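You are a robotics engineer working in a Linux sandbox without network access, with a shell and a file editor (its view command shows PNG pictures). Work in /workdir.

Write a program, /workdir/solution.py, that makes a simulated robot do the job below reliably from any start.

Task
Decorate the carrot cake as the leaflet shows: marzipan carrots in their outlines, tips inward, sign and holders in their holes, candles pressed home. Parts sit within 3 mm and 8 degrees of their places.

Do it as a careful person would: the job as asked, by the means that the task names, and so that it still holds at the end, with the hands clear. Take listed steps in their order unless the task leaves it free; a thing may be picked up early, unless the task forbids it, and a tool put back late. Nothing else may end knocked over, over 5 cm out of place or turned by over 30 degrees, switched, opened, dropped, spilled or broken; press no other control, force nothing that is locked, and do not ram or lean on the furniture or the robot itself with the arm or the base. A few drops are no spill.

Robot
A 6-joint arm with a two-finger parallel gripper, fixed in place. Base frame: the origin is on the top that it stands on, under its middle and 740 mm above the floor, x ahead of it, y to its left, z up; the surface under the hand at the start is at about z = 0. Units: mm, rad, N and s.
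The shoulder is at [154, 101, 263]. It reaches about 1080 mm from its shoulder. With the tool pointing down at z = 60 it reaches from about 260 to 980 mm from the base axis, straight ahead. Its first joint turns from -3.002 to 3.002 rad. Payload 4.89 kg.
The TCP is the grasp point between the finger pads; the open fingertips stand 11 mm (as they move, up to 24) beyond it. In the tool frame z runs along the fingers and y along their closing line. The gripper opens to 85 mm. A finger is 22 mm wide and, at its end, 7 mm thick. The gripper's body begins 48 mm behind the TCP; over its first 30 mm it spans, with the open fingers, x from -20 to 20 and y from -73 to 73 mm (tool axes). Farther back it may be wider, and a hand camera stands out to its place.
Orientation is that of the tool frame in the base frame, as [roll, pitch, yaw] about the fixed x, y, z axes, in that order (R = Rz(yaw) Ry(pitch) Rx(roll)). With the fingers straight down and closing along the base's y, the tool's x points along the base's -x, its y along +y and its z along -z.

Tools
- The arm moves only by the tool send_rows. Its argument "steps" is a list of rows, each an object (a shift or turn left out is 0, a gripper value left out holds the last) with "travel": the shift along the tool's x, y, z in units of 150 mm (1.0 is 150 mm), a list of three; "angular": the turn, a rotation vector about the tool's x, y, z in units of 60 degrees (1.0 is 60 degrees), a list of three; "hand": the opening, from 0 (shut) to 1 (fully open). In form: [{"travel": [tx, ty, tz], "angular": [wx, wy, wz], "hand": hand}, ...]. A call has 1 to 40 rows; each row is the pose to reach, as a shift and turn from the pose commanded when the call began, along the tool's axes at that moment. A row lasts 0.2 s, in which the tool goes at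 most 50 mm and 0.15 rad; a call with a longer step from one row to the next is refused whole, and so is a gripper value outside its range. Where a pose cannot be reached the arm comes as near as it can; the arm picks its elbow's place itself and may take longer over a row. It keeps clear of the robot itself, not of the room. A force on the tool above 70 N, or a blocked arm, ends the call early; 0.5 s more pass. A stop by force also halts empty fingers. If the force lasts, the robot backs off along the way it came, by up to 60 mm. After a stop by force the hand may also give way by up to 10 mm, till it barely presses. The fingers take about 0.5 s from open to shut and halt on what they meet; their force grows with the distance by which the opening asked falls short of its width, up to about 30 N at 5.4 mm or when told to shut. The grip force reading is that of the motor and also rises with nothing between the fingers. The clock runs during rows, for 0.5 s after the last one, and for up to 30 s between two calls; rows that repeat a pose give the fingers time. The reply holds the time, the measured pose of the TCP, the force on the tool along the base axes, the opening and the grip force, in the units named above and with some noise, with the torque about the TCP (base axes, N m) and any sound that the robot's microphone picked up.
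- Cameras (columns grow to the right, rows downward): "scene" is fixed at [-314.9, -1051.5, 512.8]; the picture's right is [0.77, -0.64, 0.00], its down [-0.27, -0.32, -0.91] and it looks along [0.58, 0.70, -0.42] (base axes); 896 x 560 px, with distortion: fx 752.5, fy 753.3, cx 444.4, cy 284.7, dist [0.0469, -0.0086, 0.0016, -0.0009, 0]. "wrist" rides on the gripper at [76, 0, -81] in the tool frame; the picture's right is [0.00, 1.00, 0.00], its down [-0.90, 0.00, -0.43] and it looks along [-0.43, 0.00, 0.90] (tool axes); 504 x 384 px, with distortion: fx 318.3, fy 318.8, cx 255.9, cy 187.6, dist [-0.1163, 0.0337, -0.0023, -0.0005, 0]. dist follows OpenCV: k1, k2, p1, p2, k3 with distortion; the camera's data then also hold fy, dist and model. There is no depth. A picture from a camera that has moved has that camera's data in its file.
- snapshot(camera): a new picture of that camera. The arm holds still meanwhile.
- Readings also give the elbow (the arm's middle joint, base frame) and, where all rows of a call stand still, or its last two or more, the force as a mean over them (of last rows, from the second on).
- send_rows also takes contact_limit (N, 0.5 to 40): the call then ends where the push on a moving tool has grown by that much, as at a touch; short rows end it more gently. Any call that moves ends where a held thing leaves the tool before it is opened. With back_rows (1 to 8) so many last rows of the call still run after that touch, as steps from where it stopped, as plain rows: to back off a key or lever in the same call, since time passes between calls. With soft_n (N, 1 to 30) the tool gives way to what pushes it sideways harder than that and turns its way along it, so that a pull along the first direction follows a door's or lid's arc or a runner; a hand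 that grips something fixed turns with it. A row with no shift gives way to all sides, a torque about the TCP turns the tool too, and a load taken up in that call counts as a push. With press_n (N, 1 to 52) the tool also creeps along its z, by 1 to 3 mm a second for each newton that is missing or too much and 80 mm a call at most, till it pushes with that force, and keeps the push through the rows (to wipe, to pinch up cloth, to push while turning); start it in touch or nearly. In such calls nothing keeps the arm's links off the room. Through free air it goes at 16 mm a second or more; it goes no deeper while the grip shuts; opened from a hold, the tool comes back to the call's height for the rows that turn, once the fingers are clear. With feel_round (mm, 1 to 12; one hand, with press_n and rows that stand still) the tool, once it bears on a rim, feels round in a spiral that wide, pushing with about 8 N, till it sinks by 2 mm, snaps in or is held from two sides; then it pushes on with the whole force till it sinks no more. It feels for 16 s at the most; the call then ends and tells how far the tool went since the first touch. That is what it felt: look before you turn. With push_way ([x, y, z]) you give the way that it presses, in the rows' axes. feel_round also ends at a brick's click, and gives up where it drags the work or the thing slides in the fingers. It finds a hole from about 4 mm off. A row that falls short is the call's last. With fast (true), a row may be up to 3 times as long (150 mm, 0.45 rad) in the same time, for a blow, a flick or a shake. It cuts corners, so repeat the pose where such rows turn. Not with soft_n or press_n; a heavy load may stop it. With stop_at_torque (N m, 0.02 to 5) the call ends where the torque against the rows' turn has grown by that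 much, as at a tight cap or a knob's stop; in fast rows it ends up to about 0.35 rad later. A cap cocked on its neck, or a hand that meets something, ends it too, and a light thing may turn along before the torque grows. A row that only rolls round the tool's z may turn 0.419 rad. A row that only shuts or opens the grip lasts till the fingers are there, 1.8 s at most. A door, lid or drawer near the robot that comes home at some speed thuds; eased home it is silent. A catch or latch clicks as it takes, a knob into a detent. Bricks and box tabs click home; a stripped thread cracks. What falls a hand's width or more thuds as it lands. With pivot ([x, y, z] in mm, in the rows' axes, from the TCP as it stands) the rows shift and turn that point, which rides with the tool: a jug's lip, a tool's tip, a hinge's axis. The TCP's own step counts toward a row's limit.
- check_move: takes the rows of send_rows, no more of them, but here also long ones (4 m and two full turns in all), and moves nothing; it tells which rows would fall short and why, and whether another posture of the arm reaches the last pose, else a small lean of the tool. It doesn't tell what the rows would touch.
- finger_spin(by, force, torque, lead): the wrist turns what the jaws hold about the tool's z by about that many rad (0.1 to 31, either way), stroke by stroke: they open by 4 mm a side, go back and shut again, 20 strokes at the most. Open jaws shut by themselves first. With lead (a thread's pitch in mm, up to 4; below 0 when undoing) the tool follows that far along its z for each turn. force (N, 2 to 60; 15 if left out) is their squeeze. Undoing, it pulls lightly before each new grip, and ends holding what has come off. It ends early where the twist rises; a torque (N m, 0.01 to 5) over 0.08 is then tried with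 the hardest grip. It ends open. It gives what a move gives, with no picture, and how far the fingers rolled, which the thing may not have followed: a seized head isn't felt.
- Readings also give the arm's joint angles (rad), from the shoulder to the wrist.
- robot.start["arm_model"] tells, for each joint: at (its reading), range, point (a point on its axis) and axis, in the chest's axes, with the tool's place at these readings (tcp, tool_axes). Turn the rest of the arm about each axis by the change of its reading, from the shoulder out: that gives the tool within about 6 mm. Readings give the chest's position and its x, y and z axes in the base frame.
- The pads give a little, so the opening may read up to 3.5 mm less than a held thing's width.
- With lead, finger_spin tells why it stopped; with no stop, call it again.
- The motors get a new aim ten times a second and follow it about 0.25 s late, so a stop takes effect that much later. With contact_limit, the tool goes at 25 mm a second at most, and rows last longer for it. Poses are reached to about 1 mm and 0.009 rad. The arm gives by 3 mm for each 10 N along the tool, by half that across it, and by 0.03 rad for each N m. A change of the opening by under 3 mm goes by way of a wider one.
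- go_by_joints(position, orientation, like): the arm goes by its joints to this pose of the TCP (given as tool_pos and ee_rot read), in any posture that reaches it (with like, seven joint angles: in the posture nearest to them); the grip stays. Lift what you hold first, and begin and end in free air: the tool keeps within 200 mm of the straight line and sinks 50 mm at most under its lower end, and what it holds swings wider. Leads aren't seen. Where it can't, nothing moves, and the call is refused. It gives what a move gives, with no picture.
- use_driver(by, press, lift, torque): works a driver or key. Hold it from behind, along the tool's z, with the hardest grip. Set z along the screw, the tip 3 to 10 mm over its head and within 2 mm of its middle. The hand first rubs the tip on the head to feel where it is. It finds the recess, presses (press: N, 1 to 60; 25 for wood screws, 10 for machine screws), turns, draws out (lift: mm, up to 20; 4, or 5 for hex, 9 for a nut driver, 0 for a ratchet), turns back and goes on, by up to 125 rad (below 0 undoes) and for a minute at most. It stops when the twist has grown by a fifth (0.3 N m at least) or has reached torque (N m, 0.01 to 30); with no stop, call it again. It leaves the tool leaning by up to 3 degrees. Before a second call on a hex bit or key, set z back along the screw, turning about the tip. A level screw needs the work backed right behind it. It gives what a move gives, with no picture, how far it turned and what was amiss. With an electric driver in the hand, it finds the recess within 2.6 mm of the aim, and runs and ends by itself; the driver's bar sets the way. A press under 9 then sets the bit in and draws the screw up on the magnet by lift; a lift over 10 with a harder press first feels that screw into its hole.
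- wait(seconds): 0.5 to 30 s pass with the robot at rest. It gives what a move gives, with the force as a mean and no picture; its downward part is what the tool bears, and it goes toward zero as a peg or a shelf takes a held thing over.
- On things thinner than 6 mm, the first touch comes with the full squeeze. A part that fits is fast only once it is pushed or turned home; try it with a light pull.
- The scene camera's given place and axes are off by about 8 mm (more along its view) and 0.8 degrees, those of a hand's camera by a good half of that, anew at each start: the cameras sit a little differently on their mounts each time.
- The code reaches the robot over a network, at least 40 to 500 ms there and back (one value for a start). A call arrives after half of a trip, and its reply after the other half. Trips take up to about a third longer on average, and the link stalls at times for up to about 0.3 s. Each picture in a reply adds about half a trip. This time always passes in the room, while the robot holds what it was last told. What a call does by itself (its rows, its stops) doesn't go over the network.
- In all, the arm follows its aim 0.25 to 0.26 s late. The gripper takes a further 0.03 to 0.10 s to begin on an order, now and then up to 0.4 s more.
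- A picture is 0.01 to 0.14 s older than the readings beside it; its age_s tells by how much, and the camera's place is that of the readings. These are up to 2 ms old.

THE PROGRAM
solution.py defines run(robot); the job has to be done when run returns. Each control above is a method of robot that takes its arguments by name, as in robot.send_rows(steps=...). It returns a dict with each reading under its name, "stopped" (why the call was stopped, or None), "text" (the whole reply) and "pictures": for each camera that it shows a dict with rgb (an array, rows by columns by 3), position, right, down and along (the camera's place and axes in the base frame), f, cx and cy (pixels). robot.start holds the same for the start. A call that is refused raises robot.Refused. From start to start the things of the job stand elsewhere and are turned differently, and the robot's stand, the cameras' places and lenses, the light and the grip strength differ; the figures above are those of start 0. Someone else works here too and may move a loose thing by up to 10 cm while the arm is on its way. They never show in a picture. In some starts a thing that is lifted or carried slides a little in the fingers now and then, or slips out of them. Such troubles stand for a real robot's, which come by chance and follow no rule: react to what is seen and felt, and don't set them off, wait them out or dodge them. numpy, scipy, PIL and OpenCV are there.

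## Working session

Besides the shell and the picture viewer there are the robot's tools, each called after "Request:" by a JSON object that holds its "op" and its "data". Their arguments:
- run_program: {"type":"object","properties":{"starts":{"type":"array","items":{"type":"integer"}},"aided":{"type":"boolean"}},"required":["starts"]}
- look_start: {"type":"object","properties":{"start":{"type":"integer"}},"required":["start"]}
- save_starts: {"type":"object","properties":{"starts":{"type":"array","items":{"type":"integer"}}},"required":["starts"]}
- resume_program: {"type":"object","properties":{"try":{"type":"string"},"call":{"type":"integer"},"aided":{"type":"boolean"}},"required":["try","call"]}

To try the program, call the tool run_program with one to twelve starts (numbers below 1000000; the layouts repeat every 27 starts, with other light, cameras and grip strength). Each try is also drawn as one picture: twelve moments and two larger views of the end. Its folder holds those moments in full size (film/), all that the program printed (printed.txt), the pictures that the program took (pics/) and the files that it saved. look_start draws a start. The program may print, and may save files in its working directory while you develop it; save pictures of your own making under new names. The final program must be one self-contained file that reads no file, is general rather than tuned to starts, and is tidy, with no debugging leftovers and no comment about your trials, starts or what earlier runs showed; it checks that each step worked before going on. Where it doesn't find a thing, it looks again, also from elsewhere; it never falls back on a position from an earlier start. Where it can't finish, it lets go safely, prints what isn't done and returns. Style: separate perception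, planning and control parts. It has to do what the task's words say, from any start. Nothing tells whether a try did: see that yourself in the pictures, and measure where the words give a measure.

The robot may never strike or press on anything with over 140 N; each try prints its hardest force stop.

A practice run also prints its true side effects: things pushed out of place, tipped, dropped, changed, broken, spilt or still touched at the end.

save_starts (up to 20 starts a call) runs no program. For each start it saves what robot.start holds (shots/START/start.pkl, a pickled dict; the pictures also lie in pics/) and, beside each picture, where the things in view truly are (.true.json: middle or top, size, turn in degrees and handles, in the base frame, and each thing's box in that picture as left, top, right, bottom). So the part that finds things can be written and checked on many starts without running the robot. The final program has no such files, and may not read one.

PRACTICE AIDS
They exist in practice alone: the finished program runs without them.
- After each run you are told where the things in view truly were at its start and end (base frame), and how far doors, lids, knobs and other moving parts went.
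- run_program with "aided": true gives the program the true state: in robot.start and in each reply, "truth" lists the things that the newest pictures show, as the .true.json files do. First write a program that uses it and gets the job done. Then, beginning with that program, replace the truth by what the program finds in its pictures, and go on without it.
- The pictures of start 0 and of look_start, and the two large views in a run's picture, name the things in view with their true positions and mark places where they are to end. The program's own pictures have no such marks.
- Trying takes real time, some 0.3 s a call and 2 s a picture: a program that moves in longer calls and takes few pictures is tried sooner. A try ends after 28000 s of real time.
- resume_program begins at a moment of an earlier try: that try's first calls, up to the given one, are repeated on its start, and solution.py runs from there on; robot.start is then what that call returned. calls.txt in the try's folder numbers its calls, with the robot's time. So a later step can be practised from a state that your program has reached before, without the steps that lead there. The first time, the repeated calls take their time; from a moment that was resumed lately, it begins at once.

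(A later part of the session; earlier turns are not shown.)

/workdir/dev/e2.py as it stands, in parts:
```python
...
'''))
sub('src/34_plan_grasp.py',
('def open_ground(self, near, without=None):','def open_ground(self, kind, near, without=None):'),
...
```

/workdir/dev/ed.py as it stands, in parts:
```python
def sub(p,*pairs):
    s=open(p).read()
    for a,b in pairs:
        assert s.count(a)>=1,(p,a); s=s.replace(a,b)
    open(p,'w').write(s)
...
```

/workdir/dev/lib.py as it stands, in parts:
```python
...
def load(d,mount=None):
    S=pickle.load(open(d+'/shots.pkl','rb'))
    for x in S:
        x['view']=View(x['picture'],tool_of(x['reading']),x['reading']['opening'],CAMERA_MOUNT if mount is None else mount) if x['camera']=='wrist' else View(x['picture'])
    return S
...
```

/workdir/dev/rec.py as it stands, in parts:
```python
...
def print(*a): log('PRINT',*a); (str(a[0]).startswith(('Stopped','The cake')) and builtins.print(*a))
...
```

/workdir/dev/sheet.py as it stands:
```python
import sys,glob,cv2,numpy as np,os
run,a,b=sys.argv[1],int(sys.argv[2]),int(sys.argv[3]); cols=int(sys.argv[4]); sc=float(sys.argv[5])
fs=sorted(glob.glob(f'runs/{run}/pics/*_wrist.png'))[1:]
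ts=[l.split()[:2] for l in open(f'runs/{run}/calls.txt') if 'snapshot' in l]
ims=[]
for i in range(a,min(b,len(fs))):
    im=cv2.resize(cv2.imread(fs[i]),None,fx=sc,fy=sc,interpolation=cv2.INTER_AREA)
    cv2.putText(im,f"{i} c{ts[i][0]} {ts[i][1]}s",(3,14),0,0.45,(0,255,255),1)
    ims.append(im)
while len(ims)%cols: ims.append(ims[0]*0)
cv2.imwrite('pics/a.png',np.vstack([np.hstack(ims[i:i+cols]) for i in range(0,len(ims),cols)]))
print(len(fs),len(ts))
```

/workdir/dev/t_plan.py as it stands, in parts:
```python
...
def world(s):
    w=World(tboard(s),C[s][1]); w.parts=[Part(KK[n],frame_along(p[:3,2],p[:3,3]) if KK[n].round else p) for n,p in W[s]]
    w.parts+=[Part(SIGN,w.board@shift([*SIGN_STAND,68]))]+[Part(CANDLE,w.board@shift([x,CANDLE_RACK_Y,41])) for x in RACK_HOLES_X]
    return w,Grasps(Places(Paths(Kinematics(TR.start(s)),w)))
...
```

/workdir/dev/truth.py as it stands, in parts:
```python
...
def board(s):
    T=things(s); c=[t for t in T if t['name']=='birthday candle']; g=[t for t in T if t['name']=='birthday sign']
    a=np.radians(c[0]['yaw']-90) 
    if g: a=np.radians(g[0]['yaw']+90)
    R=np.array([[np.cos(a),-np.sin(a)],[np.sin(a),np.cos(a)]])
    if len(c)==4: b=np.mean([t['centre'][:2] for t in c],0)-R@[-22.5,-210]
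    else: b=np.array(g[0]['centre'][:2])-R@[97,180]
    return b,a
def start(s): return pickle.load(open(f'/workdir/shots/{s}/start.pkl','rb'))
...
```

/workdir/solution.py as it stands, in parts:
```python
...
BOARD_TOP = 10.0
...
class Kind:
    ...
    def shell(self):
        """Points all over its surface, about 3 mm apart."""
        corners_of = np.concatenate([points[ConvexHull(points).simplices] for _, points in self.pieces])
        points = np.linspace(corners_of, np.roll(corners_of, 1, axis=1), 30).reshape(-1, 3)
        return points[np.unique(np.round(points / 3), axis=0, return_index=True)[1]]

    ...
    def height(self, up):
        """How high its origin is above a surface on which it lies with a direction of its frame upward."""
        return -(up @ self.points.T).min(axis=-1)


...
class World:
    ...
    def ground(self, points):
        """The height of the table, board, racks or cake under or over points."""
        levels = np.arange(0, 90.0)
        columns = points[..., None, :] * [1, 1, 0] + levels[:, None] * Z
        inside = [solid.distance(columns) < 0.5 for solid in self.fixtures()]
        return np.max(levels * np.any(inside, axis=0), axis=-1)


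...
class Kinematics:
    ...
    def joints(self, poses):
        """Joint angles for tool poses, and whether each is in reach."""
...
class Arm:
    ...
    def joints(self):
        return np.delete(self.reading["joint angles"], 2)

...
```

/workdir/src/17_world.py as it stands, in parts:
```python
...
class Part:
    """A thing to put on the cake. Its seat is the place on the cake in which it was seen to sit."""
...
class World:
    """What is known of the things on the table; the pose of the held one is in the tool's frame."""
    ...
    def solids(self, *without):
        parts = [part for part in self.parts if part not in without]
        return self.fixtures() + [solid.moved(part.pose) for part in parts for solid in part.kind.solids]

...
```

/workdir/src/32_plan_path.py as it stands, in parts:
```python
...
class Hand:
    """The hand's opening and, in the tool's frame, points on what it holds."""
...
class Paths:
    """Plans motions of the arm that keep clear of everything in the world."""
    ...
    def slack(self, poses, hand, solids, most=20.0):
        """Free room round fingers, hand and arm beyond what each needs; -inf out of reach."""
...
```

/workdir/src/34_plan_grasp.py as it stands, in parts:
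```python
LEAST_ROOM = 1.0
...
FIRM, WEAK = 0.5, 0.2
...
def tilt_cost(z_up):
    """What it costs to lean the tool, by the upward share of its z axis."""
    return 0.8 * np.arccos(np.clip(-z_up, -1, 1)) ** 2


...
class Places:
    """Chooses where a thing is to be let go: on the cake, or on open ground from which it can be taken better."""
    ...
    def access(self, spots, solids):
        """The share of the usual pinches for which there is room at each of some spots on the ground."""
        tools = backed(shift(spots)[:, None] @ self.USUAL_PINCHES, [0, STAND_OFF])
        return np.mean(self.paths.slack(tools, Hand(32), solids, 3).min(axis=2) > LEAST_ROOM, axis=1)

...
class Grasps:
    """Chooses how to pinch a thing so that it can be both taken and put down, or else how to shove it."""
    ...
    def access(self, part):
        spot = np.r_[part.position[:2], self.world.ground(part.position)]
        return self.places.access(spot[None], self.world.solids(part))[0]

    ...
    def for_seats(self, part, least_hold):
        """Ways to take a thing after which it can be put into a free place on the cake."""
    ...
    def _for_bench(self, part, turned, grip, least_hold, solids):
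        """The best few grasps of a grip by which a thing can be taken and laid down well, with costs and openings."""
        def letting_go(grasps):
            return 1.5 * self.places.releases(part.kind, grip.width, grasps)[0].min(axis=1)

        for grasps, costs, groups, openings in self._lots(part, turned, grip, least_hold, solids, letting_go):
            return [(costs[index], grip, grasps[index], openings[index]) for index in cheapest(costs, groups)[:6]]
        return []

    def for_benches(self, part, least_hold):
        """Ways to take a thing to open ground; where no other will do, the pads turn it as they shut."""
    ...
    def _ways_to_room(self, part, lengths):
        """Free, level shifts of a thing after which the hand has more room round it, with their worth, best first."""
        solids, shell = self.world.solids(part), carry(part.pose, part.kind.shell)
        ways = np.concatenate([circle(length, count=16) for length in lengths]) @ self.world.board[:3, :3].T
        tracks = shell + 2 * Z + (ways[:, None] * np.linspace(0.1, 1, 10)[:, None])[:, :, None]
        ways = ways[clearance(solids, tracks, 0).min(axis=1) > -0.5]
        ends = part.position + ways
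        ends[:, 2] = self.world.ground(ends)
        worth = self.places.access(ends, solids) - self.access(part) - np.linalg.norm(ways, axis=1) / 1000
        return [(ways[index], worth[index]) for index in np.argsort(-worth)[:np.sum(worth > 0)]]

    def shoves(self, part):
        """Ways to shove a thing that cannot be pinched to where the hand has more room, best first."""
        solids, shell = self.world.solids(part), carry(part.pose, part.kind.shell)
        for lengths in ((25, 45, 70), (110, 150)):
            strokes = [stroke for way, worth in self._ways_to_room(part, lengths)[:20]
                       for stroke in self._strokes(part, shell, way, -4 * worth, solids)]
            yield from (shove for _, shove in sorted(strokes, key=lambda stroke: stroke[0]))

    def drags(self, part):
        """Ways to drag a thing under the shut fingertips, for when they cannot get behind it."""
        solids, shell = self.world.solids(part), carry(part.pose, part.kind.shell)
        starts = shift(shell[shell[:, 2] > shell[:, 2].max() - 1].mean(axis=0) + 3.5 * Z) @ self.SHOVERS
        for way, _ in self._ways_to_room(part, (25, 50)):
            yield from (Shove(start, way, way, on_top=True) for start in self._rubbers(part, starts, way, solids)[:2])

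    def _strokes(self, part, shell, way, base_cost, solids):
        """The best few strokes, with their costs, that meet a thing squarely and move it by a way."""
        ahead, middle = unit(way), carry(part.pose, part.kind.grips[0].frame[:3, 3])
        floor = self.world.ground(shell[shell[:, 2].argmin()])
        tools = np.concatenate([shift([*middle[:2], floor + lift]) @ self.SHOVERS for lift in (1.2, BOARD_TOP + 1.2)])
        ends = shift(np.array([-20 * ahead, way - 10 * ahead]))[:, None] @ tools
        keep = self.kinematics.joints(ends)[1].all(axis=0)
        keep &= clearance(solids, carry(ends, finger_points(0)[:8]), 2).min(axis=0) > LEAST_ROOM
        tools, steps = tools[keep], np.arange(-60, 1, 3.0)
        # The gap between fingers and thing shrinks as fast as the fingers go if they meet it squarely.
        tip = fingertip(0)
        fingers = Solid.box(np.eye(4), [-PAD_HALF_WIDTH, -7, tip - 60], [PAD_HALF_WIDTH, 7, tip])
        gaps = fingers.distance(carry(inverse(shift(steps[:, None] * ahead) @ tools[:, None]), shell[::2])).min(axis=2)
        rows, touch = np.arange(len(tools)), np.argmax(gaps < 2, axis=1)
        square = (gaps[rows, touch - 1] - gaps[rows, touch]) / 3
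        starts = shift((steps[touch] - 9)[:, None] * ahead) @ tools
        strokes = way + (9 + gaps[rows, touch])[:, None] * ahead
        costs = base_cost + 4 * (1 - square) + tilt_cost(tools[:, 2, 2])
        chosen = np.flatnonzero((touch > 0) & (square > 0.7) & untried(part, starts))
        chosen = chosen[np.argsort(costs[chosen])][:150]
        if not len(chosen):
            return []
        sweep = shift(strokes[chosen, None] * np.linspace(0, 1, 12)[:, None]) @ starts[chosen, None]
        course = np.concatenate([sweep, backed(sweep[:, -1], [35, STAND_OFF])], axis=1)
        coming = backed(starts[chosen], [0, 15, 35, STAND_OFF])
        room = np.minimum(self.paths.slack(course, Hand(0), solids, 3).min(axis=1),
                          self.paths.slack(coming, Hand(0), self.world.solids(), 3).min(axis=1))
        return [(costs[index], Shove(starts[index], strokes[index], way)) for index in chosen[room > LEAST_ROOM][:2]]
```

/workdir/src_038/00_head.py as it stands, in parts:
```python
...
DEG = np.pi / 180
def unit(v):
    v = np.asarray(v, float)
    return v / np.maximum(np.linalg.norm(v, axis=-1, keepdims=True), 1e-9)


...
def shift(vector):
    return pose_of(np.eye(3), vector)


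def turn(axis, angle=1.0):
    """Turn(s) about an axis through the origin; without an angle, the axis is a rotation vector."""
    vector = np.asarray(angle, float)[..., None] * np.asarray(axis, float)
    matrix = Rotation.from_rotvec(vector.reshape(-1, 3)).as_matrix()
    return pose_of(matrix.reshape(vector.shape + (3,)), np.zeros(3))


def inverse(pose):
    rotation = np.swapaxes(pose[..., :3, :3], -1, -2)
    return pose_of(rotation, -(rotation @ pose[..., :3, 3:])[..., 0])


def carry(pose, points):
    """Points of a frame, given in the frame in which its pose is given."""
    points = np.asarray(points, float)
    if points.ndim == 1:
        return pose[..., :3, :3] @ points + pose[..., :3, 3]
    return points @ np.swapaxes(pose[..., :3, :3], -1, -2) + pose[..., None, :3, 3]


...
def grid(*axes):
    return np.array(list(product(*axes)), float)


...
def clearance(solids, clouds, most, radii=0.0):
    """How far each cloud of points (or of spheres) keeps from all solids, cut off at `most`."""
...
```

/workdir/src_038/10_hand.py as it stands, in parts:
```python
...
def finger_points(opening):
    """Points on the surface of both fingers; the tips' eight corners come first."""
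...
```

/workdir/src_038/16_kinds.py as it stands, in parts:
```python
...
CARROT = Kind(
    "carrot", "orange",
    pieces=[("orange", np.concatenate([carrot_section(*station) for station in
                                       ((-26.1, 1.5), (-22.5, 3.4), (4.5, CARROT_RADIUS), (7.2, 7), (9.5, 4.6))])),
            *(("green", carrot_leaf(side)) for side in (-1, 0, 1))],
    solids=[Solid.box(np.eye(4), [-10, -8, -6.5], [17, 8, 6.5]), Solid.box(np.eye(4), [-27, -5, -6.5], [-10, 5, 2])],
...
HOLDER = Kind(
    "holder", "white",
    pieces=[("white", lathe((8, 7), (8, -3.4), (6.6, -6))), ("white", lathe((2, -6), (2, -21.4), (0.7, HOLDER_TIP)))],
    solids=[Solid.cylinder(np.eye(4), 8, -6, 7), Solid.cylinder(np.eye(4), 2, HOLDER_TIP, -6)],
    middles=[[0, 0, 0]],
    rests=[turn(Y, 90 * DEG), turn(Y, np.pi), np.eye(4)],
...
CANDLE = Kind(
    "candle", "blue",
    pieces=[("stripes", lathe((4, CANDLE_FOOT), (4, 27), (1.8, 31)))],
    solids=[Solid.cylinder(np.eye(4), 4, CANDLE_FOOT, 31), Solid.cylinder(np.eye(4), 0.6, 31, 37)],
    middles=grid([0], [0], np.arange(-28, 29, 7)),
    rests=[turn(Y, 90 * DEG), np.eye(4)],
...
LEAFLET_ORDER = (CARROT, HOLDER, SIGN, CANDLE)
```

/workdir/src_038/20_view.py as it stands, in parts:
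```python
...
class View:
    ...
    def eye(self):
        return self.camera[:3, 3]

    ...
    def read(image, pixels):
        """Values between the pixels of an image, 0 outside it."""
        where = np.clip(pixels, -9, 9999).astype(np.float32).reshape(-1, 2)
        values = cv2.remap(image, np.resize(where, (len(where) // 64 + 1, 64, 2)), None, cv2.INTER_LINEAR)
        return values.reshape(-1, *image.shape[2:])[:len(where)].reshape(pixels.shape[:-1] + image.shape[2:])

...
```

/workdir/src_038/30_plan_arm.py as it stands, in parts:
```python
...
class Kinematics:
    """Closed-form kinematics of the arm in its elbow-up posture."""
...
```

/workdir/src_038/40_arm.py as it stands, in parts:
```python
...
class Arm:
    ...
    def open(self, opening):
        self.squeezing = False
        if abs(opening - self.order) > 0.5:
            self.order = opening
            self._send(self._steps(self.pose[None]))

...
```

```bash
cd /workdir && grep -c snapshot runs/042_start2007/calls.txt; ./py dev/sheet.py 042_start2007 150 158 4 0.7; grep -v "^$" src/16_kinds.py; grep -v "^$" src/10_hand.py | tail -60
```

```text
163
163 163
# ======================================================================================
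# Shapes: the decorations, each in a frame whose z is up when it sits on the cake
# ======================================================================================
@dataclass(eq=False)
class Grip:
    """A way to pinch a thing: along a frame's y axis, touching it on a stretch of that frame's z axis."""
    frame: np.ndarray
    length: float
    width: float
    spins: dict             # the turns about that stretch (degrees) that will do, with their costs
    thickness: float = 0.0  # how wide a flat face the pads meet
    firmness: float = 1.0
@dataclass(eq=False)
class Kind:
    """A sort of decoration."""
    name: str
    colour: str             # the colour by which it is spotted
    pieces: list            # its convex pieces, as (colour, points on the surface)
    solids: list            # what the hand keeps clear of
    middles: list           # where its origin may be, seen from the middle of its patch of colour
    rests: list             # turns in which it can lie on a level surface
    leans: list             # turns in which it may lie against something
    grips: list             # ways to pinch it, best first
    seats: list             # its places in the cake's frame
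    leeway: tuple           # how far (mm, degrees) it may seem to be off its seat
    depth: float            # how far it goes into its seat
    drops: dict             # heights above its seat at which it may be let go, with their costs
    awkward: Callable       # how badly it will lie when let go, by the upward direction in its frame
    round: bool = False     # whether it is alike all round its z axis
    homes: tuple = ()       # the places in the board's frame at which it stands at first
    flips: tuple = ()       # turns that leave its outline as it is
    sticks: tuple = ()      # the ends of its thin parts, which tell those turns apart
    @cached_property
    def points(self):
        return np.concatenate([points for _, points in self.pieces])
    @cached_property
    def skin(self):
        return np.concatenate([solid.points() for solid in self.solids])
    @cached_property
    def shell(self):
        """Points all over its surface, about 3 mm apart."""
        corners_of = np.concatenate([points[ConvexHull(points).simplices] for _, points in self.pieces])
        points = np.linspace(corners_of, np.roll(corners_of, 1, axis=1), 30).reshape(-1, 3)
        return points[np.unique(np.round(points / 3), axis=0, return_index=True)[1]]
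    @cached_property
    def halves(self):
        """The shell on either side of the origin, along the thing's length."""
        ahead = self.shell[:, np.ptp(self.shell, axis=0).argmax()] > -1
        return [self.shell[ahead], self.shell[~ahead]]
    def height(self, up):
        """How high its origin is above a surface on which it lies with a direction of its frame upward."""
        return -(up @ self.points.T).min(axis=-1)
def carrot_section(x, radius):
    """A slice of the carrot, which is flattened underneath."""
    y, z, _ = circle(radius).T
    return np.c_[np.full(len(y), x), y, np.maximum(z + 0.76 * radius, 0) - 6.5]
def carrot_leaf(side):
    root, end = np.array([8.4, 0.9 * side, -0.3]), np.array([15.9, 4.4 * side, -0.3])
    return carry(frame_along(end - root, root), lathe((1.7, 0), (1.7, gap(root, end))))
def carrot_awkwardness(up):
    """A carrot falls flat unless it is rolled too far; from a steep pitch it tumbles."""
    roll, pitch = np.arctan2(np.abs(up[..., 1]), up[..., 2]) / DEG, angle_between(up, X) / DEG - 90
    return np.minimum(roll / 25, 1.5) + ((pitch + roll / 12) / 25) ** 2
def is_rolled(carrot_pose):
    """Whether a carrot is rolled so far that it would not fall flat."""
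    return abs(np.arctan2(*carrot_pose[2, 1:3])) > 34 * DEG
def holder_awkwardness(up):
    """A holder falls on its side unless its cup is far down."""
    tilt = angle_between(up, Z) / DEG
    return np.abs(tilt - 90) / 30 + 4 * (tilt > 108)
def sign_awkwardness(up):
    """The sign is best taken up again if it falls with its lettering upward."""
    tilt = angle_between(up, -X) / DEG
    return np.where(tilt < 70, tilt / 35, 8 + np.abs(tilt - 180) / 35)
ANY_SPIN = dict.fromkeys(range(0, 360, 15), 0.0)
FLAT_SPIN = {0: 0.0, 180: 0.0}
CARROT_MIDDLE = -5.0
CARROT_LEVEL = -0.5
CARROT_GIRTH = np.array([4.5, 0, -0.6])
CARROT_RADIUS = 7.8
CARROT_TAPER = 0.16
CARROT = Kind(
    "carrot", "orange",
    pieces=[("orange", np.concatenate([carrot_section(*station) for station in
                                       ((-26.1, 1.5), (-22.5, 3.4), (4.5, CARROT_RADIUS), (7.2, 7), (9.5, 4.6))])),
            *(("green", carrot_leaf(side)) for side in (-1, 0, 1))],
    solids=[Solid.box(np.eye(4), [-10, -8, -6.5], [17, 8, 6.5]), Solid.box(np.eye(4), [-27, -5, -6.5], [-10, 5, 2])],
    middles=[[0, 0, 0], [4, 0, 0]],
    rests=[np.eye(4), turn(X, np.pi) @ turn(Y, 11.5 * DEG)],
    leans=[turn(X, angle * DEG) for angle in (-135, -110, -60, 60, 110, 135)],
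    grips=[Grip(shift([2, 0, 0]) @ turn(Y, 90 * DEG), 10, 16,
                {spin + half: abs(spin) / 30 for spin in (-45, -30, -15, 0, 15, 30, 45) for half in (0, 180)}),
           Grip(shift([2, 0, 0]) @ turn(Y, 90 * DEG), 10, 14,
                {spin + half: abs(spin) / 20 for spin in (-24, -12, 0, 12, 24) for half in (90, 270)})],
    seats=[turn(Z, heading) @ shift([44 - CARROT_MIDDLE, 0, CARROT_LEVEL + 6.5]) for heading in OUTLINE_HEADINGS],
    leeway=(2.0, 6), depth=0, drops={0: 0.0, 1.5: 1.0}, awkward=carrot_awkwardness)
HOLDER_TIP = -26.0
HOLDER = Kind(
    "holder", "white",
    pieces=[("white", lathe((8, 7), (8, -3.4), (6.6, -6))), ("white", lathe((2, -6), (2, -21.4), (0.7, HOLDER_TIP)))],
    solids=[Solid.cylinder(np.eye(4), 8, -6, 7), Solid.cylinder(np.eye(4), 2, HOLDER_TIP, -6)],
    middles=[[0, 0, 0]],
    rests=[turn(Y, 90 * DEG), turn(Y, np.pi), np.eye(4)],
    leans=[turn(Y, angle * DEG) for angle in (40, 65, 115, 140)],
    grips=[Grip(shift([0, 0, 1.5]), 11, 16, ANY_SPIN), Grip(shift([0, 0, -17]), 9, 4, ANY_SPIN),
           Grip(shift([0, 0, -9.5]) @ turn(Y, 90 * DEG) @ turn(Z, 90 * DEG), 3, 33, FLAT_SPIN, firmness=0.3)],
    seats=[shift(hole + 7.2 * Z) for hole in HOLDER_HOLES],
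    leeway=(2.5, 12), depth=20, drops={0: 0.0, 3: 0.2, 6: 0.6}, awkward=holder_awkwardness, round=True)
SIGN_FOOT = -58.0
SIGN = Kind(
    "sign", "pink",
    pieces=[("pink", corners([-2, -35, -18], [2, 35, 18]))],
    solids=[Solid.box(np.eye(4), [-2, -35, -18], [2, 35, 18]),
            Solid.box(np.eye(4), [-1.5, -20, SIGN_FOOT], [1.5, 20, -18])],
    middles=grid([0], [-26, -13, 0, 13, 26], [-10, 0, 10]),
    rests=[turn(Y, 90 * DEG), turn(Y, -90 * DEG)],
    leans=[turn(Y, 50 * DEG), turn(X, 35 * DEG) @ turn(Y, 90 * DEG)],
    grips=[Grip(shift([0, 0, 5]) @ turn(Z, 90 * DEG), 22, 4, FLAT_SPIN), Grip(np.eye(4), 12, 70, FLAT_SPIN, 4)],
    seats=[shift(SIGN_HOLES.mean(axis=0) + 33.2 * Z)],
    leeway=(7, 15), depth=26, drops={0: 0.0, 5: 0.5}, awkward=sign_awkwardness,
    homes=(shift([*SIGN_STAND, BOARD_TOP - SIGN_FOOT]),),
    flips=tuple(turn(axis, np.pi) for axis in (X, Y, Z)), sticks=tuple(([0, y, -22], [0, y, -52]) for y in (-18, 18)))
CANDLE_FOOT = -31.0
CANDLE = Kind(
    "candle", "blue",
    pieces=[("stripes", lathe((4, CANDLE_FOOT), (4, 27), (1.8, 31)))],
    solids=[Solid.cylinder(np.eye(4), 4, CANDLE_FOOT, 31), Solid.cylinder(np.eye(4), 0.6, 31, 37)],
    middles=grid([0], [0], np.arange(-28, 29, 7)),
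    rests=[turn(Y, 90 * DEG), np.eye(4)],
    leans=[turn(Y, 75 * DEG), turn(Y, 105 * DEG)],
    grips=[Grip(shift([0, 0, height]), length, 8, ANY_SPIN) for height, length in ((14, 22), (0, 10), (-20, 10))],
    seats=[seat @ shift([0, 0, -2 - CANDLE_FOOT]) for seat in HOLDER.seats],
    leeway=(4.5, 9), depth=9, drops={0: 0.0}, awkward=lambda up: 5 * np.abs(up[..., 2]), round=True,
    homes=tuple(shift([x, CANDLE_RACK_Y, BOARD_TOP - CANDLE_FOOT]) for x in RACK_HOLES_X),
    flips=(turn(Y, np.pi),), sticks=(([0, 0, 32.5], [0, 0, 36]),))
LEAFLET_ORDER = (CARROT, HOLDER, SIGN, CANDLE)
# ======================================================================================
# Shapes: the robot
# ======================================================================================
FULL_OPENING = 85.0
PAD_HALF_WIDTH = 11.0
PAD_LENGTH = 37.5
CAMERA_MOUNT = shift([76.9, 0, -82.9]) @ turn(Y, -25.5 * DEG) @ turn(Z, 90 * DEG)
TOOL_DOWN = turn(Y, np.pi)
ROBOT_STAND = [Solid.box(np.eye(4), [-120, -220, 60], [160, 120, 100]),
               Solid.cylinder(np.eye(4), 125, 0, 60),
               Solid.cylinder(shift([60, 0, 0]), 76, 100, 330),
               Solid.cylinder(shift([-75, -180, 0]), 30, 100, 1200)]
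def fingertip(opening):
    """How far the fingertips stand beyond the TCP."""
    return 23.9 - 57 + np.sqrt(57 ** 2 - (opening / 2 - 6.5) ** 2)
def both_fingers(points):
    return np.concatenate([points, points * np.r_[1, -1, np.ones(points.shape[1] - 2)]])
def finger_boxes(opening):
    """Pad, finger and knuckle on the tool's +y side, as (low, high) corners."""
    inner, tip = opening / 2, fingertip(opening)
    return [([-PAD_HALF_WIDTH, inner, tip - PAD_LENGTH], [PAD_HALF_WIDTH, inner + 7, tip]),
            ([-PAD_HALF_WIDTH, inner + 7, tip - PAD_LENGTH], [PAD_HALF_WIDTH, inner + 13.5, tip - 6]),
            ([-15, inner, tip - 58], [15, inner + 31, tip - PAD_LENGTH])]
@lru_cache(maxsize=None)
def finger_points(opening):
    """Points on the surface of both fingers; the tips' eight corners come first."""
    inner, tip = opening / 2, fingertip(opening)
    across, edges = np.linspace(-PAD_HALF_WIDTH, PAD_HALF_WIDTH, 7), [-PAD_HALF_WIDTH, PAD_HALF_WIDTH]
    levels = tip - np.array([6, 11, 17, 23, 30, 37])
    rest = np.concatenate([grid(across[1:-1], [inner, inner + 7], [tip]),
                           grid(across[::2], [inner + 13.5], levels),
                           grid(edges, [inner, inner + 7], levels)])
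    return np.concatenate([both_fingers(grid(edges, [inner, inner + 7], [tip])), both_fingers(rest)])
@lru_cache(maxsize=None)
def hand_spheres(opening):
    """Spheres that cover the hand behind its fingers, camera included."""
    inner, tip = opening / 2, fingertip(opening)
    knuckle, elbow = [inner + 24, tip - 48], [55 + 0.08 * opening, -67 - 0.22 * opening]
    side = [beads([x, inner + 8, tip - 45], [x, *knuckle], 9, 3) for x in (-8, 8)]
    side += [beads([x, *knuckle], [x, *elbow], 10, 5) for x in (-8, 8)]
    side += [beads([0, 12, -66], [0, 24, -84], 23, 2), beads([0, inner + 8, tip - 58], [0, 14, -75], 17, 2),
             beads([-42, 8, -91], [-42, 8, -108], 17, 2), beads([79, 7, -98], [58, 0, -113], 20, 2)]
    return np.concatenate([both_fingers(np.concatenate(side)), beads([0, 0, -118], [0, 0, -178], 42, 3)])
```

View /workdir/pics/a.png

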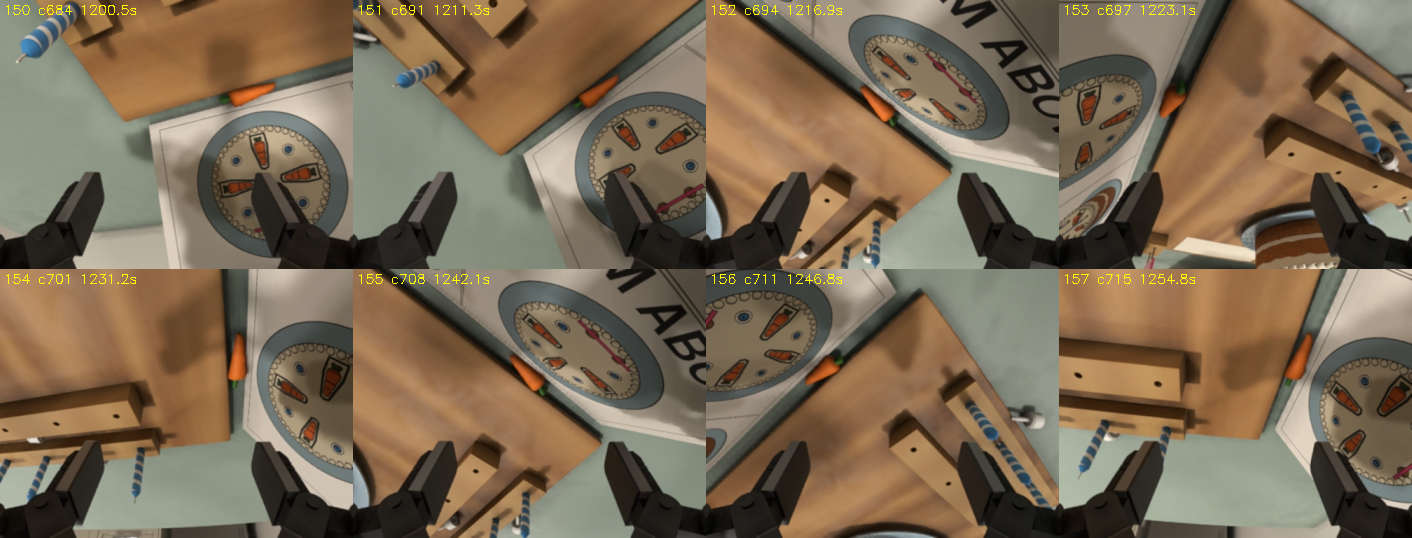

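```bash
cd /workdir && cat dev/lib.py | head -40; cat > dev/t_gap.py <<'E'
from lib import *
import pickle,time,sys
st=pickle.load(open('shots/117/start.pkl','rb'))
def world_of():
    w=World(shift([208,-464,0])@turn(Z,1*DEG), shift([100,-450,78.8])@turn(Z,97*DEG))
    w.parts+=[Part(k,w.board@h) for k in LEAFLET_ORDER for h in k.homes]
    return w
def options(w,part):
    paths=Paths(Kinematics(st),w); g=Grasps(Places(paths))
    out={}
    for name,gen in (('seat',lambda:g.for_seats(part,FIRM)),('bench',lambda:g.for_benches(part,FIRM)),('shove',lambda:g.shoves(part)),('wseat',lambda:g.for_seats(part,WEAK)),('wbench',lambda:g.for_benches(part,WEAK)),('drag',lambda:g.drags(part))):
        t=time.time(); o=next(iter(gen()),None)
        if o is not None:
            s=name
            if name in('shove','drag'):
                tips=carry(inverse(w.board)@o.start,finger_points(0)[:8])
                s+=f" way {np.round(o.way@w.board[:3,:3])} low {np.round(tips[tips[:,2].argmin()],1)} z {np.round(o.start[:3,2],2)} y {np.round(o.start[:3,1],2)} {time.time()-t:.1f}s"
            return s
    return 'NONE'
if __name__=='__main__':
  for kind,x,y,h,z,rest in [(CARROT,161,-138,-102,6.5,np.eye(4)),(CARROT,159,-138,-90,6.5,np.eye(4)),(CARROT,159,-20,90,6.5,np.eye(4)),(CARROT,160,90,95,6.5,np.eye(4)),(CARROT,160,170,-95,6.5,np.eye(4)),
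        (HOLDER,160,-100,90,8,turn(Y,90*DEG)),(HOLDER,162,20,-90,8,turn(Y,90*DEG)),(HOLDER,159,130,-90,8,turn(Y,90*DEG)),(CANDLE,158,-100,90,4,turn(Y,90*DEG)),(CANDLE,162,0,90,4,turn(Y,90*DEG)),(CANDLE,155,100,90,4,turn(Y,90*DEG))]:
    w=world_of(); part=Part(kind,w.board@shift([x,y,z])@turn(Z,h*DEG)@rest); w.parts.append(part)
    t=time.time()
    print(kind.name,x,y,h,round(float(clearance(w.solids(part),carry(part.pose,kind.shell)+2*Z,5)),1),options(w,part),f'{time.time()-t:.1f}s')
E
./py dev/t_gap.py; grep -v "^$" src/40_arm.py | sed -n 1,175p
```

```text
import glob,sys,os
os.environ.setdefault('OMP_NUM_THREADS','1'); os.environ.setdefault('OPENBLAS_NUM_THREADS','1')
sys.path.insert(0,'/workdir/dev')
for _f in sorted(glob.glob('/workdir/src/*.py')): exec(compile(open(_f).read(),_f,'exec'))
import truth as TR, pickle, time
from mont import mont
np.set_printoptions(suppress=True,linewidth=200,precision=2)
def tboard(s):
    b,a=TR.board(s); return shift([*b,0])@turn(Z,a)
def runs(pat='01[01]'):
    R={}
    for d in sorted(glob.glob(f'/workdir/runs/{pat}_start*')): R[int(d.split('start')[-1])]=d
    return dict(sorted(R.items()))
def tool_of(r): return pose_of(Rotation.from_euler('xyz',r['ee_rot']).as_matrix(),r['tool_pos'])
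def load(d,mount=None):
    S=pickle.load(open(d+'/shots.pkl','rb'))
    for x in S:
        x['view']=View(x['picture'],tool_of(x['reading']),x['reading']['opening'],CAMERA_MOUNT if mount is None else mount) if x['camera']=='wrist' else View(x['picture'])
    return S
def alltruth(S):
    K={}
    for x in S:
        for t in x['truth'] or []: K[(t['name'],tuple(t['centre']))]=t
    return list(K.values())
carrot 161 -138 -102 -3.6 NONE 0.4s
carrot 159 -138 -90 -0.6 NONE 0.2s
carrot 159 -20 90 -0.5 NONE 0.3s
carrot 160 90 95 -1.0 NONE 0.2s
carrot 160 170 -95 -1.1 NONE 0.2s
holder 160 -100 90 -0.8 NONE 0.7s
holder 162 20 -90 -2.6 NONE 0.5s
holder 159 130 -90 0.1 NONE 0.5s
candle 158 -100 90 2.1 NONE 0.6s
candle 162 0 90 -0.3 NONE 0.4s
candle 155 100 90 1.0 NONE 0.4s
# ======================================================================================
# Control
# ======================================================================================
class Trouble(Exception):
    """A step did not go as planned."""
class Missing(Exception):
    """A thing that the job needs cannot be found."""
class Arm:
    """Moves the tool along poses given in the base frame, and reads the robot's senses."""
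    def __init__(self, robot):
        self.robot, self.reading = robot, robot.start
        self.order, self.squeezing = FULL_OPENING, False
        self.heard = ""
        self.camera_biases = [self._camera_bias(robot.start["pictures"]["wrist"])]
    @property
    def pose(self):
        return pose_of(Rotation.from_euler("xyz", self.reading["ee_rot"]).as_matrix(), self.reading["tool_pos"])
    @property
    def joints(self):
        return np.delete(self.reading["joint angles"], 2)
    @property
    def opening(self):
        return float(self.reading["opening"])
    @property
    def holding(self):
        return self.squeezing and self.opening > self.order + 1.5
    def _steps(self, poses):
        """Rows for poses; their rotation vectors run on past half a turn without a jump."""
        moves = inverse(self.pose) @ poses
        steps, last = [], np.zeros(3)
        for move, vector in zip(moves, rotation_vector(moves)):
            last = min(vector, vector - 2 * np.pi * unit(vector), key=lambda option: gap(option, last))
            steps.append({"travel": (move[:3, 3] / 150).tolist(), "angular": (last / (60 * DEG)).tolist(),
                          "hand": self.order / FULL_OPENING})
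        return steps
    def _send(self, steps, **options):
        """Sends rows, and tells whether they were cut short."""
        try:
            self.reading = self.robot.send_rows(steps=steps, **options)
        except self.robot.Refused as refusal:
            raise Trouble(f"a move was refused: {refusal}") from refusal
        self.heard += "".join(line for line in self.reading["text"].splitlines() if "heard" in line)
        return bool(self.reading["stopped"]) or "out of reach" in self.reading["text"]
    def refusal(self, poses, then=()):
        """The first pose that the robot itself finds out of reach on a way and on through some more, or None."""
        some = np.unique(np.linspace(0, len(poses) - 1, 40 - len(then)).round().astype(int))
        poses = np.array([*poses[some], *then])
        try:
            row = re.search(r"fall short.*?row (\d+)", self.robot.check_move(steps=self._steps(poses))["text"])
        except self.robot.Refused:
            return poses[len(poses) // 2]
        return row and poses[int(row[1]) - 1]
    def follow(self, poses):
        """Goes through poses in free air."""
        while len(poses):
            turned = np.linalg.norm(rotation_vector(inverse(self.pose) @ poses[:39]), axis=1)
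            count = max(int(np.cumprod(turned < 2.0).sum()), 1)
            steps, poses = self._steps(poses[:count]), poses[count:]
            if self._send(steps if len(poses) else steps + steps[-1:]):
                raise Trouble(f"a move ended early: {self.reading['stopped'] or 'out of reach'}")
    def swing(self, pose, joints):
        """Goes by the joints to a pose, in the posture of some joint angles; stays where it is if it cannot."""
        with suppress(self.robot.Refused):
            self.reading = self.robot.go_by_joints(
                position=pose[:3, 3].tolist(), orientation=Rotation.from_matrix(pose[:3, :3]).as_euler("xyz").tolist(),
                like=np.insert(joints, 2, 0).tolist())
    def glide(self, goal, stride=12.0):
        """Goes straight to a pose in free air."""
        self.follow(straight(self.pose, goal, stride))
    def settle(self, goal, point):
        """Shifts the tool until a point that rides with it is where it would be at the goal."""
        for share in (0.9, 0.6):
            miss = carry(goal, point) - carry(self.pose, point)
            if np.linalg.norm(miss) > 0.65:
                self.follow(straight(self.pose, shift(share * miss) @ self.pose, 5.0))
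    def feel(self, vector, limit, stride=1.0, **options):
        """Shifts the tool slowly until its push has grown by `limit` N, and tells whether it did."""
        poses = straight(self.pose, shift(vector) @ self.pose, max(stride, np.linalg.norm(vector) / 38))
        steps = self._steps(poses)
        return self._send(steps + steps[-1:], contact_limit=limit, **options)
    def rub(self, vector, force):
        """Shifts the tool slowly while it bears down with a force."""
        steps = self._steps(straight(self.pose, shift(vector) @ self.pose, 1.5))
        self._send(steps + steps[-1:], press_n=force, push_way=(-self.pose[2, :3]).tolist())
    def open(self, opening):
        self.squeezing = False
        if abs(opening - self.order) > 0.5:
            self.order = opening
            self._send(self._steps(self.pose[None]))
    def squeeze(self, width):
        """Grips with the full force, but shuts no farther than that takes, for the fingers grow as they shut."""
        self.open(max(width - 16, 0))
        self.squeezing = True
    def _camera_bias(self, picture):
        return picture["position"] - carry(self.pose, CAMERA_MOUNT[:3, 3])
    def snapshot(self, mount):
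        """A view from the hand. The place given with it tells how far the arm has settled since its last reading."""
        picture = self.robot.snapshot(camera="wrist")["pictures"]["wrist"]
        self.camera_biases.append(self._camera_bias(picture))
        creep = self.camera_biases[-1] - np.median(self.camera_biases, axis=0)
        trust = 0.5 + 0.5 * ramp(np.linalg.norm(creep), 0.4, 0.7)
        return View(picture, shift(trust * creep) @ self.pose, self.opening, mount)
    def overview(self):
        return View(self.robot.snapshot(camera="scene")["pictures"]["scene"])
```

```bash
cd /workdir && cp -r src src_042 && cp solution.py dev/solution_042.py && cat > dev/e1.py <<'E'
from ed import *
sub('src/34_plan_grasp.py',
("""        ways = ways[clearance(solids, tracks, 0).min(axis=1) > -0.5]
""","""        ways = ways[clearance(solids, tracks, 0).min(axis=1) > min(clearance(solids, shell + 2 * Z, 0), 0) - 0.5]
"""),
("""        tracks = shell + 2 * Z + (ways[:, None] * np.linspace(0.1, 1, 10)[:, None])[:, :, None]
""","""        tracks = shell + 2 * Z + (ways[:, None] * np.linspace(0, 1, 10 + max(lengths) // 20)[1:, None])[:, :, None]
"""),
("((25, 45, 70), (110, 150)):","((25, 45, 70), (110, 150), (200, 260, 330, 400, 470)):"),
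("""        floor = self.world.ground(shell[shell[:, 2].argmin()])
        tools = np.concatenate([shift([*middle[:2], floor + lift]) @ self.SHOVERS for lift in (1.2, BOARD_TOP + 1.2)])
        ends = shift(np.array([-20 * ahead, way - 10 * ahead]))[:, None] @ tools
        keep = self.kinematics.joints(ends)[1].all(axis=0)
        keep &= clearance(solids, carry(ends, finger_points(0)[:8]), 2).min(axis=0) > LEAST_ROOM
        tools, steps = tools[keep], np.arange(-60, 1, 3.0)
""","""        spot = np.r_[middle[:2], self.world.ground(shell[shell[:, 2].argmin()])]
        (tools, lifts), steps = self._shovers(spot, way, solids), np.arange(-60, 1, 3.0)
"""),
("""    def _strokes(self, part""","""    def _shovers(self, spot, way, solids):
        \"\"\"For each attitude, the lowest pose by a spot from which the shut fingers can go a way; and its height.\"\"\"
        offsets = grid([0], [0, -1.5, 1.5, -3, 3], [1.2, 3.5, 5, 6.5, 8, BOARD_TOP + 1.2])
        offsets = offsets[np.argsort(offsets[:, 2], kind="stable")]
        tools = (shift(spot) @ turn(Z, np.arctan2(way[1], way[0])) @ shift(offsets))[:, None] @ self.SHOVERS
        free = np.ones(tools.shape[:2], bool)
        for end in shift(np.array([-20 * unit(way), way - 10 * unit(way)])):
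            free[free] = clearance(solids, carry(end @ tools[free], finger_points(0)), 2) > LEAST_ROOM
            free &= self.kinematics.joints(end @ tools[0])[1]
        lowest, usable = free.argmax(axis=0), np.flatnonzero(free.any(axis=0))
        return tools[lowest[usable], usable], offsets[lowest[usable], 2]

    def _strokes(self, part"""),
("costs = base_cost + 4 * (1 - square) + tilt_cost(tools[:, 2, 2])","costs = base_cost + 4 * (1 - square) + tilt_cost(tools[:, 2, 2]) + 0.1 * lifts"),
("""        sweep = shift(strokes[chosen, None] * np.linspace(0, 1, 12)[:, None]) @ starts[chosen, None]
""","""        shares = np.linspace(0, 1, 10 + int(np.linalg.norm(way) / 15))
        sweep = shift(strokes[chosen, None] * shares[:, None]) @ starts[chosen, None]
"""))
E
./py dev/e1.py; ./py dev/t_gap.py; grep -n "def clearance" -A22 src/00_head.py; grep -n "def slack" -A22 src/32_plan_path.py
```

```text
carrot 161 -138 -102 -3.6 NONE 1.9s
carrot 159 -138 -90 -0.6 shove way [  -0. -150.    0.] low [ 167.  -124.4   11.2] z [-0.01  0.34 -0.94] y [-0.02  0.94  0.34] 0.8s 0.9s
carrot 159 -20 90 -0.5 NONE 1.5s
carrot 160 90 95 -1.0 shove way [  0. 400.   0.] low [167.8  68.   12.2] z [ 0.  0. -1.] y [-0.02  1.    0.  ] 1.7s 1.8s
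carrot 160 170 -95 -1.1 shove way [  -0. -470.    0.] low [164.9 182.8  11.2] z [ 0.13  0.32 -0.94] y [0.34 0.87 0.34] 2.0s 2.1s
holder 160 -100 90 -0.8 shove way [  -0. -200.    0.] low [154.6 -82.5   8. ] z [ 0.34  0.01 -0.94] y [0.94 0.02 0.34] 0.9s 1.2s
holder 162 20 -90 -2.6 NONE 1.2s
holder 159 130 -90 0.1 shove way [  0. 400.   0.] low [167.  107.5  11.2] z [ 0.  0. -1.] y [-0.02  1.    0.  ] 2.3s 2.5s
candle 158 -100 90 2.1 NONE 1.7s
candle 162 0 90 -0.3 NONE 1.1s
candle 155 100 90 1.0 NONE 2.5s
172:def clearance(solids, clouds, most, radii=0.0):
173-    """How far each cloud of points (or of spheres) keeps from all solids, cut off at `most`."""
174-    flat = clouds.reshape(-1, *clouds.shape[-2:])
175-    middles = (flat[:, 0] + flat[:, -1] + flat[:, flat.shape[1] // 2]) / 3
176-    reach = np.max(np.linalg.norm(flat - middles[:, None], axis=-1) + radii, axis=-1)
177-    least = np.full(len(flat), float(most))
178-    for solid in solids:
179-        near = solid.distance(middles) - reach < least
180-        if near.any():
181-            least[near] = np.minimum(least[near], (solid.distance(flat[near]) - radii).min(axis=-1))
182-    return least.reshape(clouds.shape[:-2])
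45:    def slack(self, poses, hand, solids, most=20.0):
46-        """Free room round fingers, hand and arm beyond what each needs; -inf out of reach."""
47-        q, reached = self.kinematics.joints(poses)
48-        centres, radii = self.kinematics.spheres(q)
49-        bodies = [(carry(poses, hand.points), 0.0, 0.0, 4.0),
50-                  (carry(poses, hand.spheres[:, :3]), hand.spheres[:, 3], 3.0, 6.0),
51-                  (centres, radii, 8.0, 8.0)]
52-        room = np.where(reached, np.minimum(self.from_refused(q), most), -np.inf)
53-        for points, radius, from_things, from_stand in bodies:
54-            for group, need in ((solids, from_things), (ROBOT_STAND, from_stand)):
55-                room = np.minimum(room, clearance(group, points, most + need, radius) - need)
56-        return room
57-
58-    def can_flex(self, poses, *openings):
59-        """Whether the fingers have room to go from one opening to another."""
60-        swept = np.concatenate([finger_points(round(opening)) for opening in np.linspace(*openings, 6)])
61-        return clearance(self.world.solids(), carry(poses, swept), 6) > 5
62-
63-    def effort(self, start, q):
64-        return np.linalg.norm((q - start) * self.JOINT_EFFORT, axis=-1)
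65-
66-    def _rows(self, waypoints, fineness=1):
67-        """Tool poses along straight lines in joint space."""
```

```bash
cd /workdir && cat > dev/t_gap2.py <<'E'
from t_gap import *
for kind,x,y,h,z,rest in [(CARROT,161,-138,-102,6.5,np.eye(4)),(CARROT,159,-20,90,6.5,np.eye(4)),(HOLDER,162,20,-90,8,turn(Y,90*DEG)),(CANDLE,158,-100,90,4,turn(Y,90*DEG))]:
    w=world_of(); part=Part(kind,w.board@shift([x,y,z])@turn(Z,h*DEG)@rest); w.parts.append(part)
    g=Grasps(Places(Paths(Kinematics(st),w))); solids=w.solids(part); shell=carry(part.pose,kind.shell)
    print(kind.name,x,y,'access',g.access(part))
    for L in ((25,45,70),(110,150),(200,260,330)):
        for way,worth in g._ways_to_room(part,L)[:6]:
            middle=carry(part.pose,kind.grips[0].frame[:3,3])
            spot=np.r_[middle[:2],w.ground(shell[shell[:,2].argmin()])]
            tools,lifts=g._shovers(spot,way,solids)
            print('  ',np.round(way@w.board[:3,:3]),round(worth,2),'floor',spot[2],dict(zip(*[a.tolist() for a in np.unique(lifts,return_counts=True)])),len(g._strokes(part,shell,way,0,solids)))
E
./py dev/t_gap2.py
```

```text
carrot 161 -138 access 0.0
   [  -0. -150.    0.] 0.32 floor 3.0 {1.2: 2, 3.5: 10, 5.0: 42, 6.5: 51, 8.0: 8, 11.2: 54} 0
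   [  -0. -110.    0.] 0.04 floor 3.0 {1.2: 2, 3.5: 12, 5.0: 42, 6.5: 58, 8.0: 8, 11.2: 57} 0
   [  -0. -200.    0.] 0.42 floor 3.0 {1.2: 2, 3.5: 8, 5.0: 32, 6.5: 44, 8.0: 8, 11.2: 42} 0
   [  -0. -260.    0.] 0.29 floor 3.0 {3.5: 8, 5.0: 25, 6.5: 36, 8.0: 8, 11.2: 32} 0
carrot 159 -20 access 0.0
   [  -0. -260.    0.] 0.36 floor 0.0 {3.5: 2, 5.0: 2, 6.5: 20, 8.0: 38, 11.2: 108} 0
   [  -0. -330.    0.] 0.24 floor 0.0 {3.5: 2, 5.0: 2, 6.5: 18, 8.0: 28, 11.2: 84} 0
holder 162 20 access 0.0
   [  -0. -330.    0.] 0.22 floor 0.0 {5.0: 2, 6.5: 12, 8.0: 16, 11.2: 47} 0
candle 158 -100 access 0.0
   [  -0. -200.    0.] 0.35 floor 0.0 {5.0: 4, 6.5: 18, 8.0: 38, 11.2: 136} 0
   [  -0. -260.    0.] 0.29 floor 0.0 {5.0: 4, 6.5: 16, 8.0: 28, 11.2: 113} 0
   [  -0. -330.    0.] 0.02 floor 0.0 {5.0: 2, 6.5: 12, 8.0: 21, 11.2: 83} 0
```

```bash
cd /workdir && cat > dev/t_gap3.py <<'E'
from t_gap import *
import t_gap,lib,textwrap
src=open('src/34_plan_grasp.py').read()
f=textwrap.dedent(src[src.index('    def _strokes(self'):])
f=f.replace("    chosen = chosen[np.argsort","    print('    touch',(touch>0).sum(),'square',len(chosen),np.round(np.sort(square[touch>0])[-5:],2))\n    chosen = chosen[np.argsort")
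f=f.replace("    return [(costs[index]","    a=self.paths.slack(course, Hand(0), solids, 3);b=self.paths.slack(coming, Hand(0), self.world.solids(), 3);i=np.argsort(-room)[:3];print(a[i],b[i],starts[chosen[i],:3,2])\n    return [(costs[index]")
exec(f,lib.__dict__); Grasps._strokes=lib._strokes
for kind,x,y,h,z,rest,L in [(CARROT,161,-138,-102,6.5,np.eye(4),150),(CARROT,159,-20,90,6.5,np.eye(4),260),(HOLDER,162,20,-90,8,turn(Y,90*DEG),330),(CANDLE,158,-100,90,4,turn(Y,90*DEG),200)]:
    w=world_of(); part=Part(kind,w.board@shift([x,y,z])@turn(Z,h*DEG)@rest); w.parts.append(part)
    g=Grasps(Places(Paths(Kinematics(st),w))); solids=w.solids(part); shell=carry(part.pose,kind.shell)
    print(kind.name,len(shell)); g._strokes(part,shell,-L*w.board[:3,1],0,solids)
E
./py dev/t_gap3.py
```

```text
carrot 201
    touch 145 square 6 [0.71 0.76 0.76 0.81 0.81]
[[-24.48 -24.48 -24.48 -24.48 -24.48 -24.48 -24.48 -24.48 -24.48 -24.48 -24.48 -24.48 -24.48 -24.48 -17.67  -9.28  -0.9    3.     3.     3.     3.     3.  ]
 [-30.9  -30.9  -30.9  -30.9  -30.9  -30.9  -30.9  -30.9  -30.9  -30.9  -30.9  -30.9  -30.9  -30.9  -30.9  -30.9  -30.9  -29.57 -24.34 -20.82 -26.84 -25.43]
 [-61.31 -61.31 -61.31 -61.31 -61.31 -61.31 -61.31 -61.31 -61.31 -61.31 -61.31 -61.31 -61.31 -61.31 -61.31 -61.31 -61.31 -55.53 -52.49 -48.7  -51.18 -55.84]] [[-24.48 -21.36 -17.2  -13.29]
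 [-30.9  -29.73 -28.17 -29.34]
 [-61.31 -60.14 -58.58 -55.84]] [[-0.26 -0.   -0.97]
 [-0.35 -0.36 -0.87]
 [-0.35 -0.36 -0.87]]
carrot 201
    touch 170 square 54 [0.94 0.97 0.97 1.   1.  ]
[[1.2  1.2  1.2  1.2  1.2  1.2  1.2  1.2  1.2  1.2  1.2  1.2  1.2  1.2  1.2  1.2  1.2  1.2  1.2  1.2  1.2  1.2  1.2  3.   3.   3.   3.   3.   3.  ]
 [1.89 1.89 1.89 1.89 1.89 1.89 1.89 1.89 1.89 1.89 1.89 1.89 1.89 1.89 1.89 1.89 1.89 1.89 1.89 1.89 1.89 2.39 3.   3.   3.   3.   3.   3.   3.  ]
 [1.89 1.89 1.89 1.89 1.89 1.89 1.89 1.89 1.89 1.89 1.89 1.89 1.89 1.89 1.89 1.89 1.89 1.89 1.89 1.89 1.89 2.39 3.   3.   3.   3.   3.   3.   3.  ]] [[0.61 3.   3.   3.  ]
 [0.56 3.   3.   3.  ]
 [0.56 3.   3.   3.  ]] [[-0.01  0.34 -0.94]
 [ 0.2   0.37 -0.91]
 [ 0.2   0.37 -0.91]]
holder 169
    touch 77 square 23 [0.94 0.97 0.97 1.   1.  ]
[[ 1.86  1.86  1.86  1.86  1.86  1.86  1.86  1.86  1.86  1.86  1.86  1.86  1.86  1.86  1.86  1.86  1.86  1.86  1.86  1.86  1.86  1.86  1.86  1.72  0.52  3.    3.    3.    3.    3.    3.    3.
   3.    3.  ]
 [ 1.86  1.86  1.86  1.86  1.86  1.86  1.86  1.86  1.86  1.86  1.86  1.86  1.86  1.86  1.86  1.86  1.86  1.86  1.86  1.86  1.86  1.86  1.86  1.72  0.52  3.    3.    3.    3.    3.    3.    3.
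   3.    3.  ]
 [ 1.75  1.75  1.75  1.75  1.75  1.75  1.75  1.75  1.75  1.75  1.75  1.75  1.75  1.75  1.75  1.75  1.75  1.75  1.75  1.75  1.75 -1.64 -2.61  0.7   2.83  3.    3.    3.    3.    3.    3.    3.
   3.    3.  ]] [[1.86 3.   3.   3.  ]
 [1.86 3.   3.   3.  ]
 [1.75 3.   3.   3.  ]] [[ 0.4   0.12 -0.91]
 [ 0.4   0.12 -0.91]
 [ 0.46  0.36 -0.81]]
candle 170
    touch 56 square 10 [0.73 0.76 0.76 1.   1.  ]
[[  1.26   1.26   1.26   1.26   1.26   1.26  -1.76  -8.67 -11.15 -11.15 -11.15 -11.15 -11.15 -10.01  -3.98  -8.33  -9.76  -9.57  -7.72  -2.43   1.18   3.     3.     3.     3.  ]
 [  1.26   1.26   1.26   1.26   1.26   1.26   1.26   1.26   1.26   1.26   1.26   1.26   1.26   1.26  -7.58 -15.52 -16.45 -17.15 -14.42  -6.12   2.26   3.     3.     3.     3.  ]
 [-33.14 -33.14 -33.14 -33.14 -33.14 -33.14 -33.14 -33.14 -33.14 -33.14 -33.14 -33.14 -33.14 -33.14 -28.16 -25.53 -22.94 -13.39  -3.84   3.     3.     3.     3.     3.     3.  ]] [[  1.26   3.     3.    -1.31]
 [  1.26   3.     3.     3.  ]
 [-33.14 -31.84 -30.12 -27.09]] [[ 0.71  0.01 -0.71]
 [ 0.71  0.01 -0.71]
 [-0.37  0.2  -0.91]]
```

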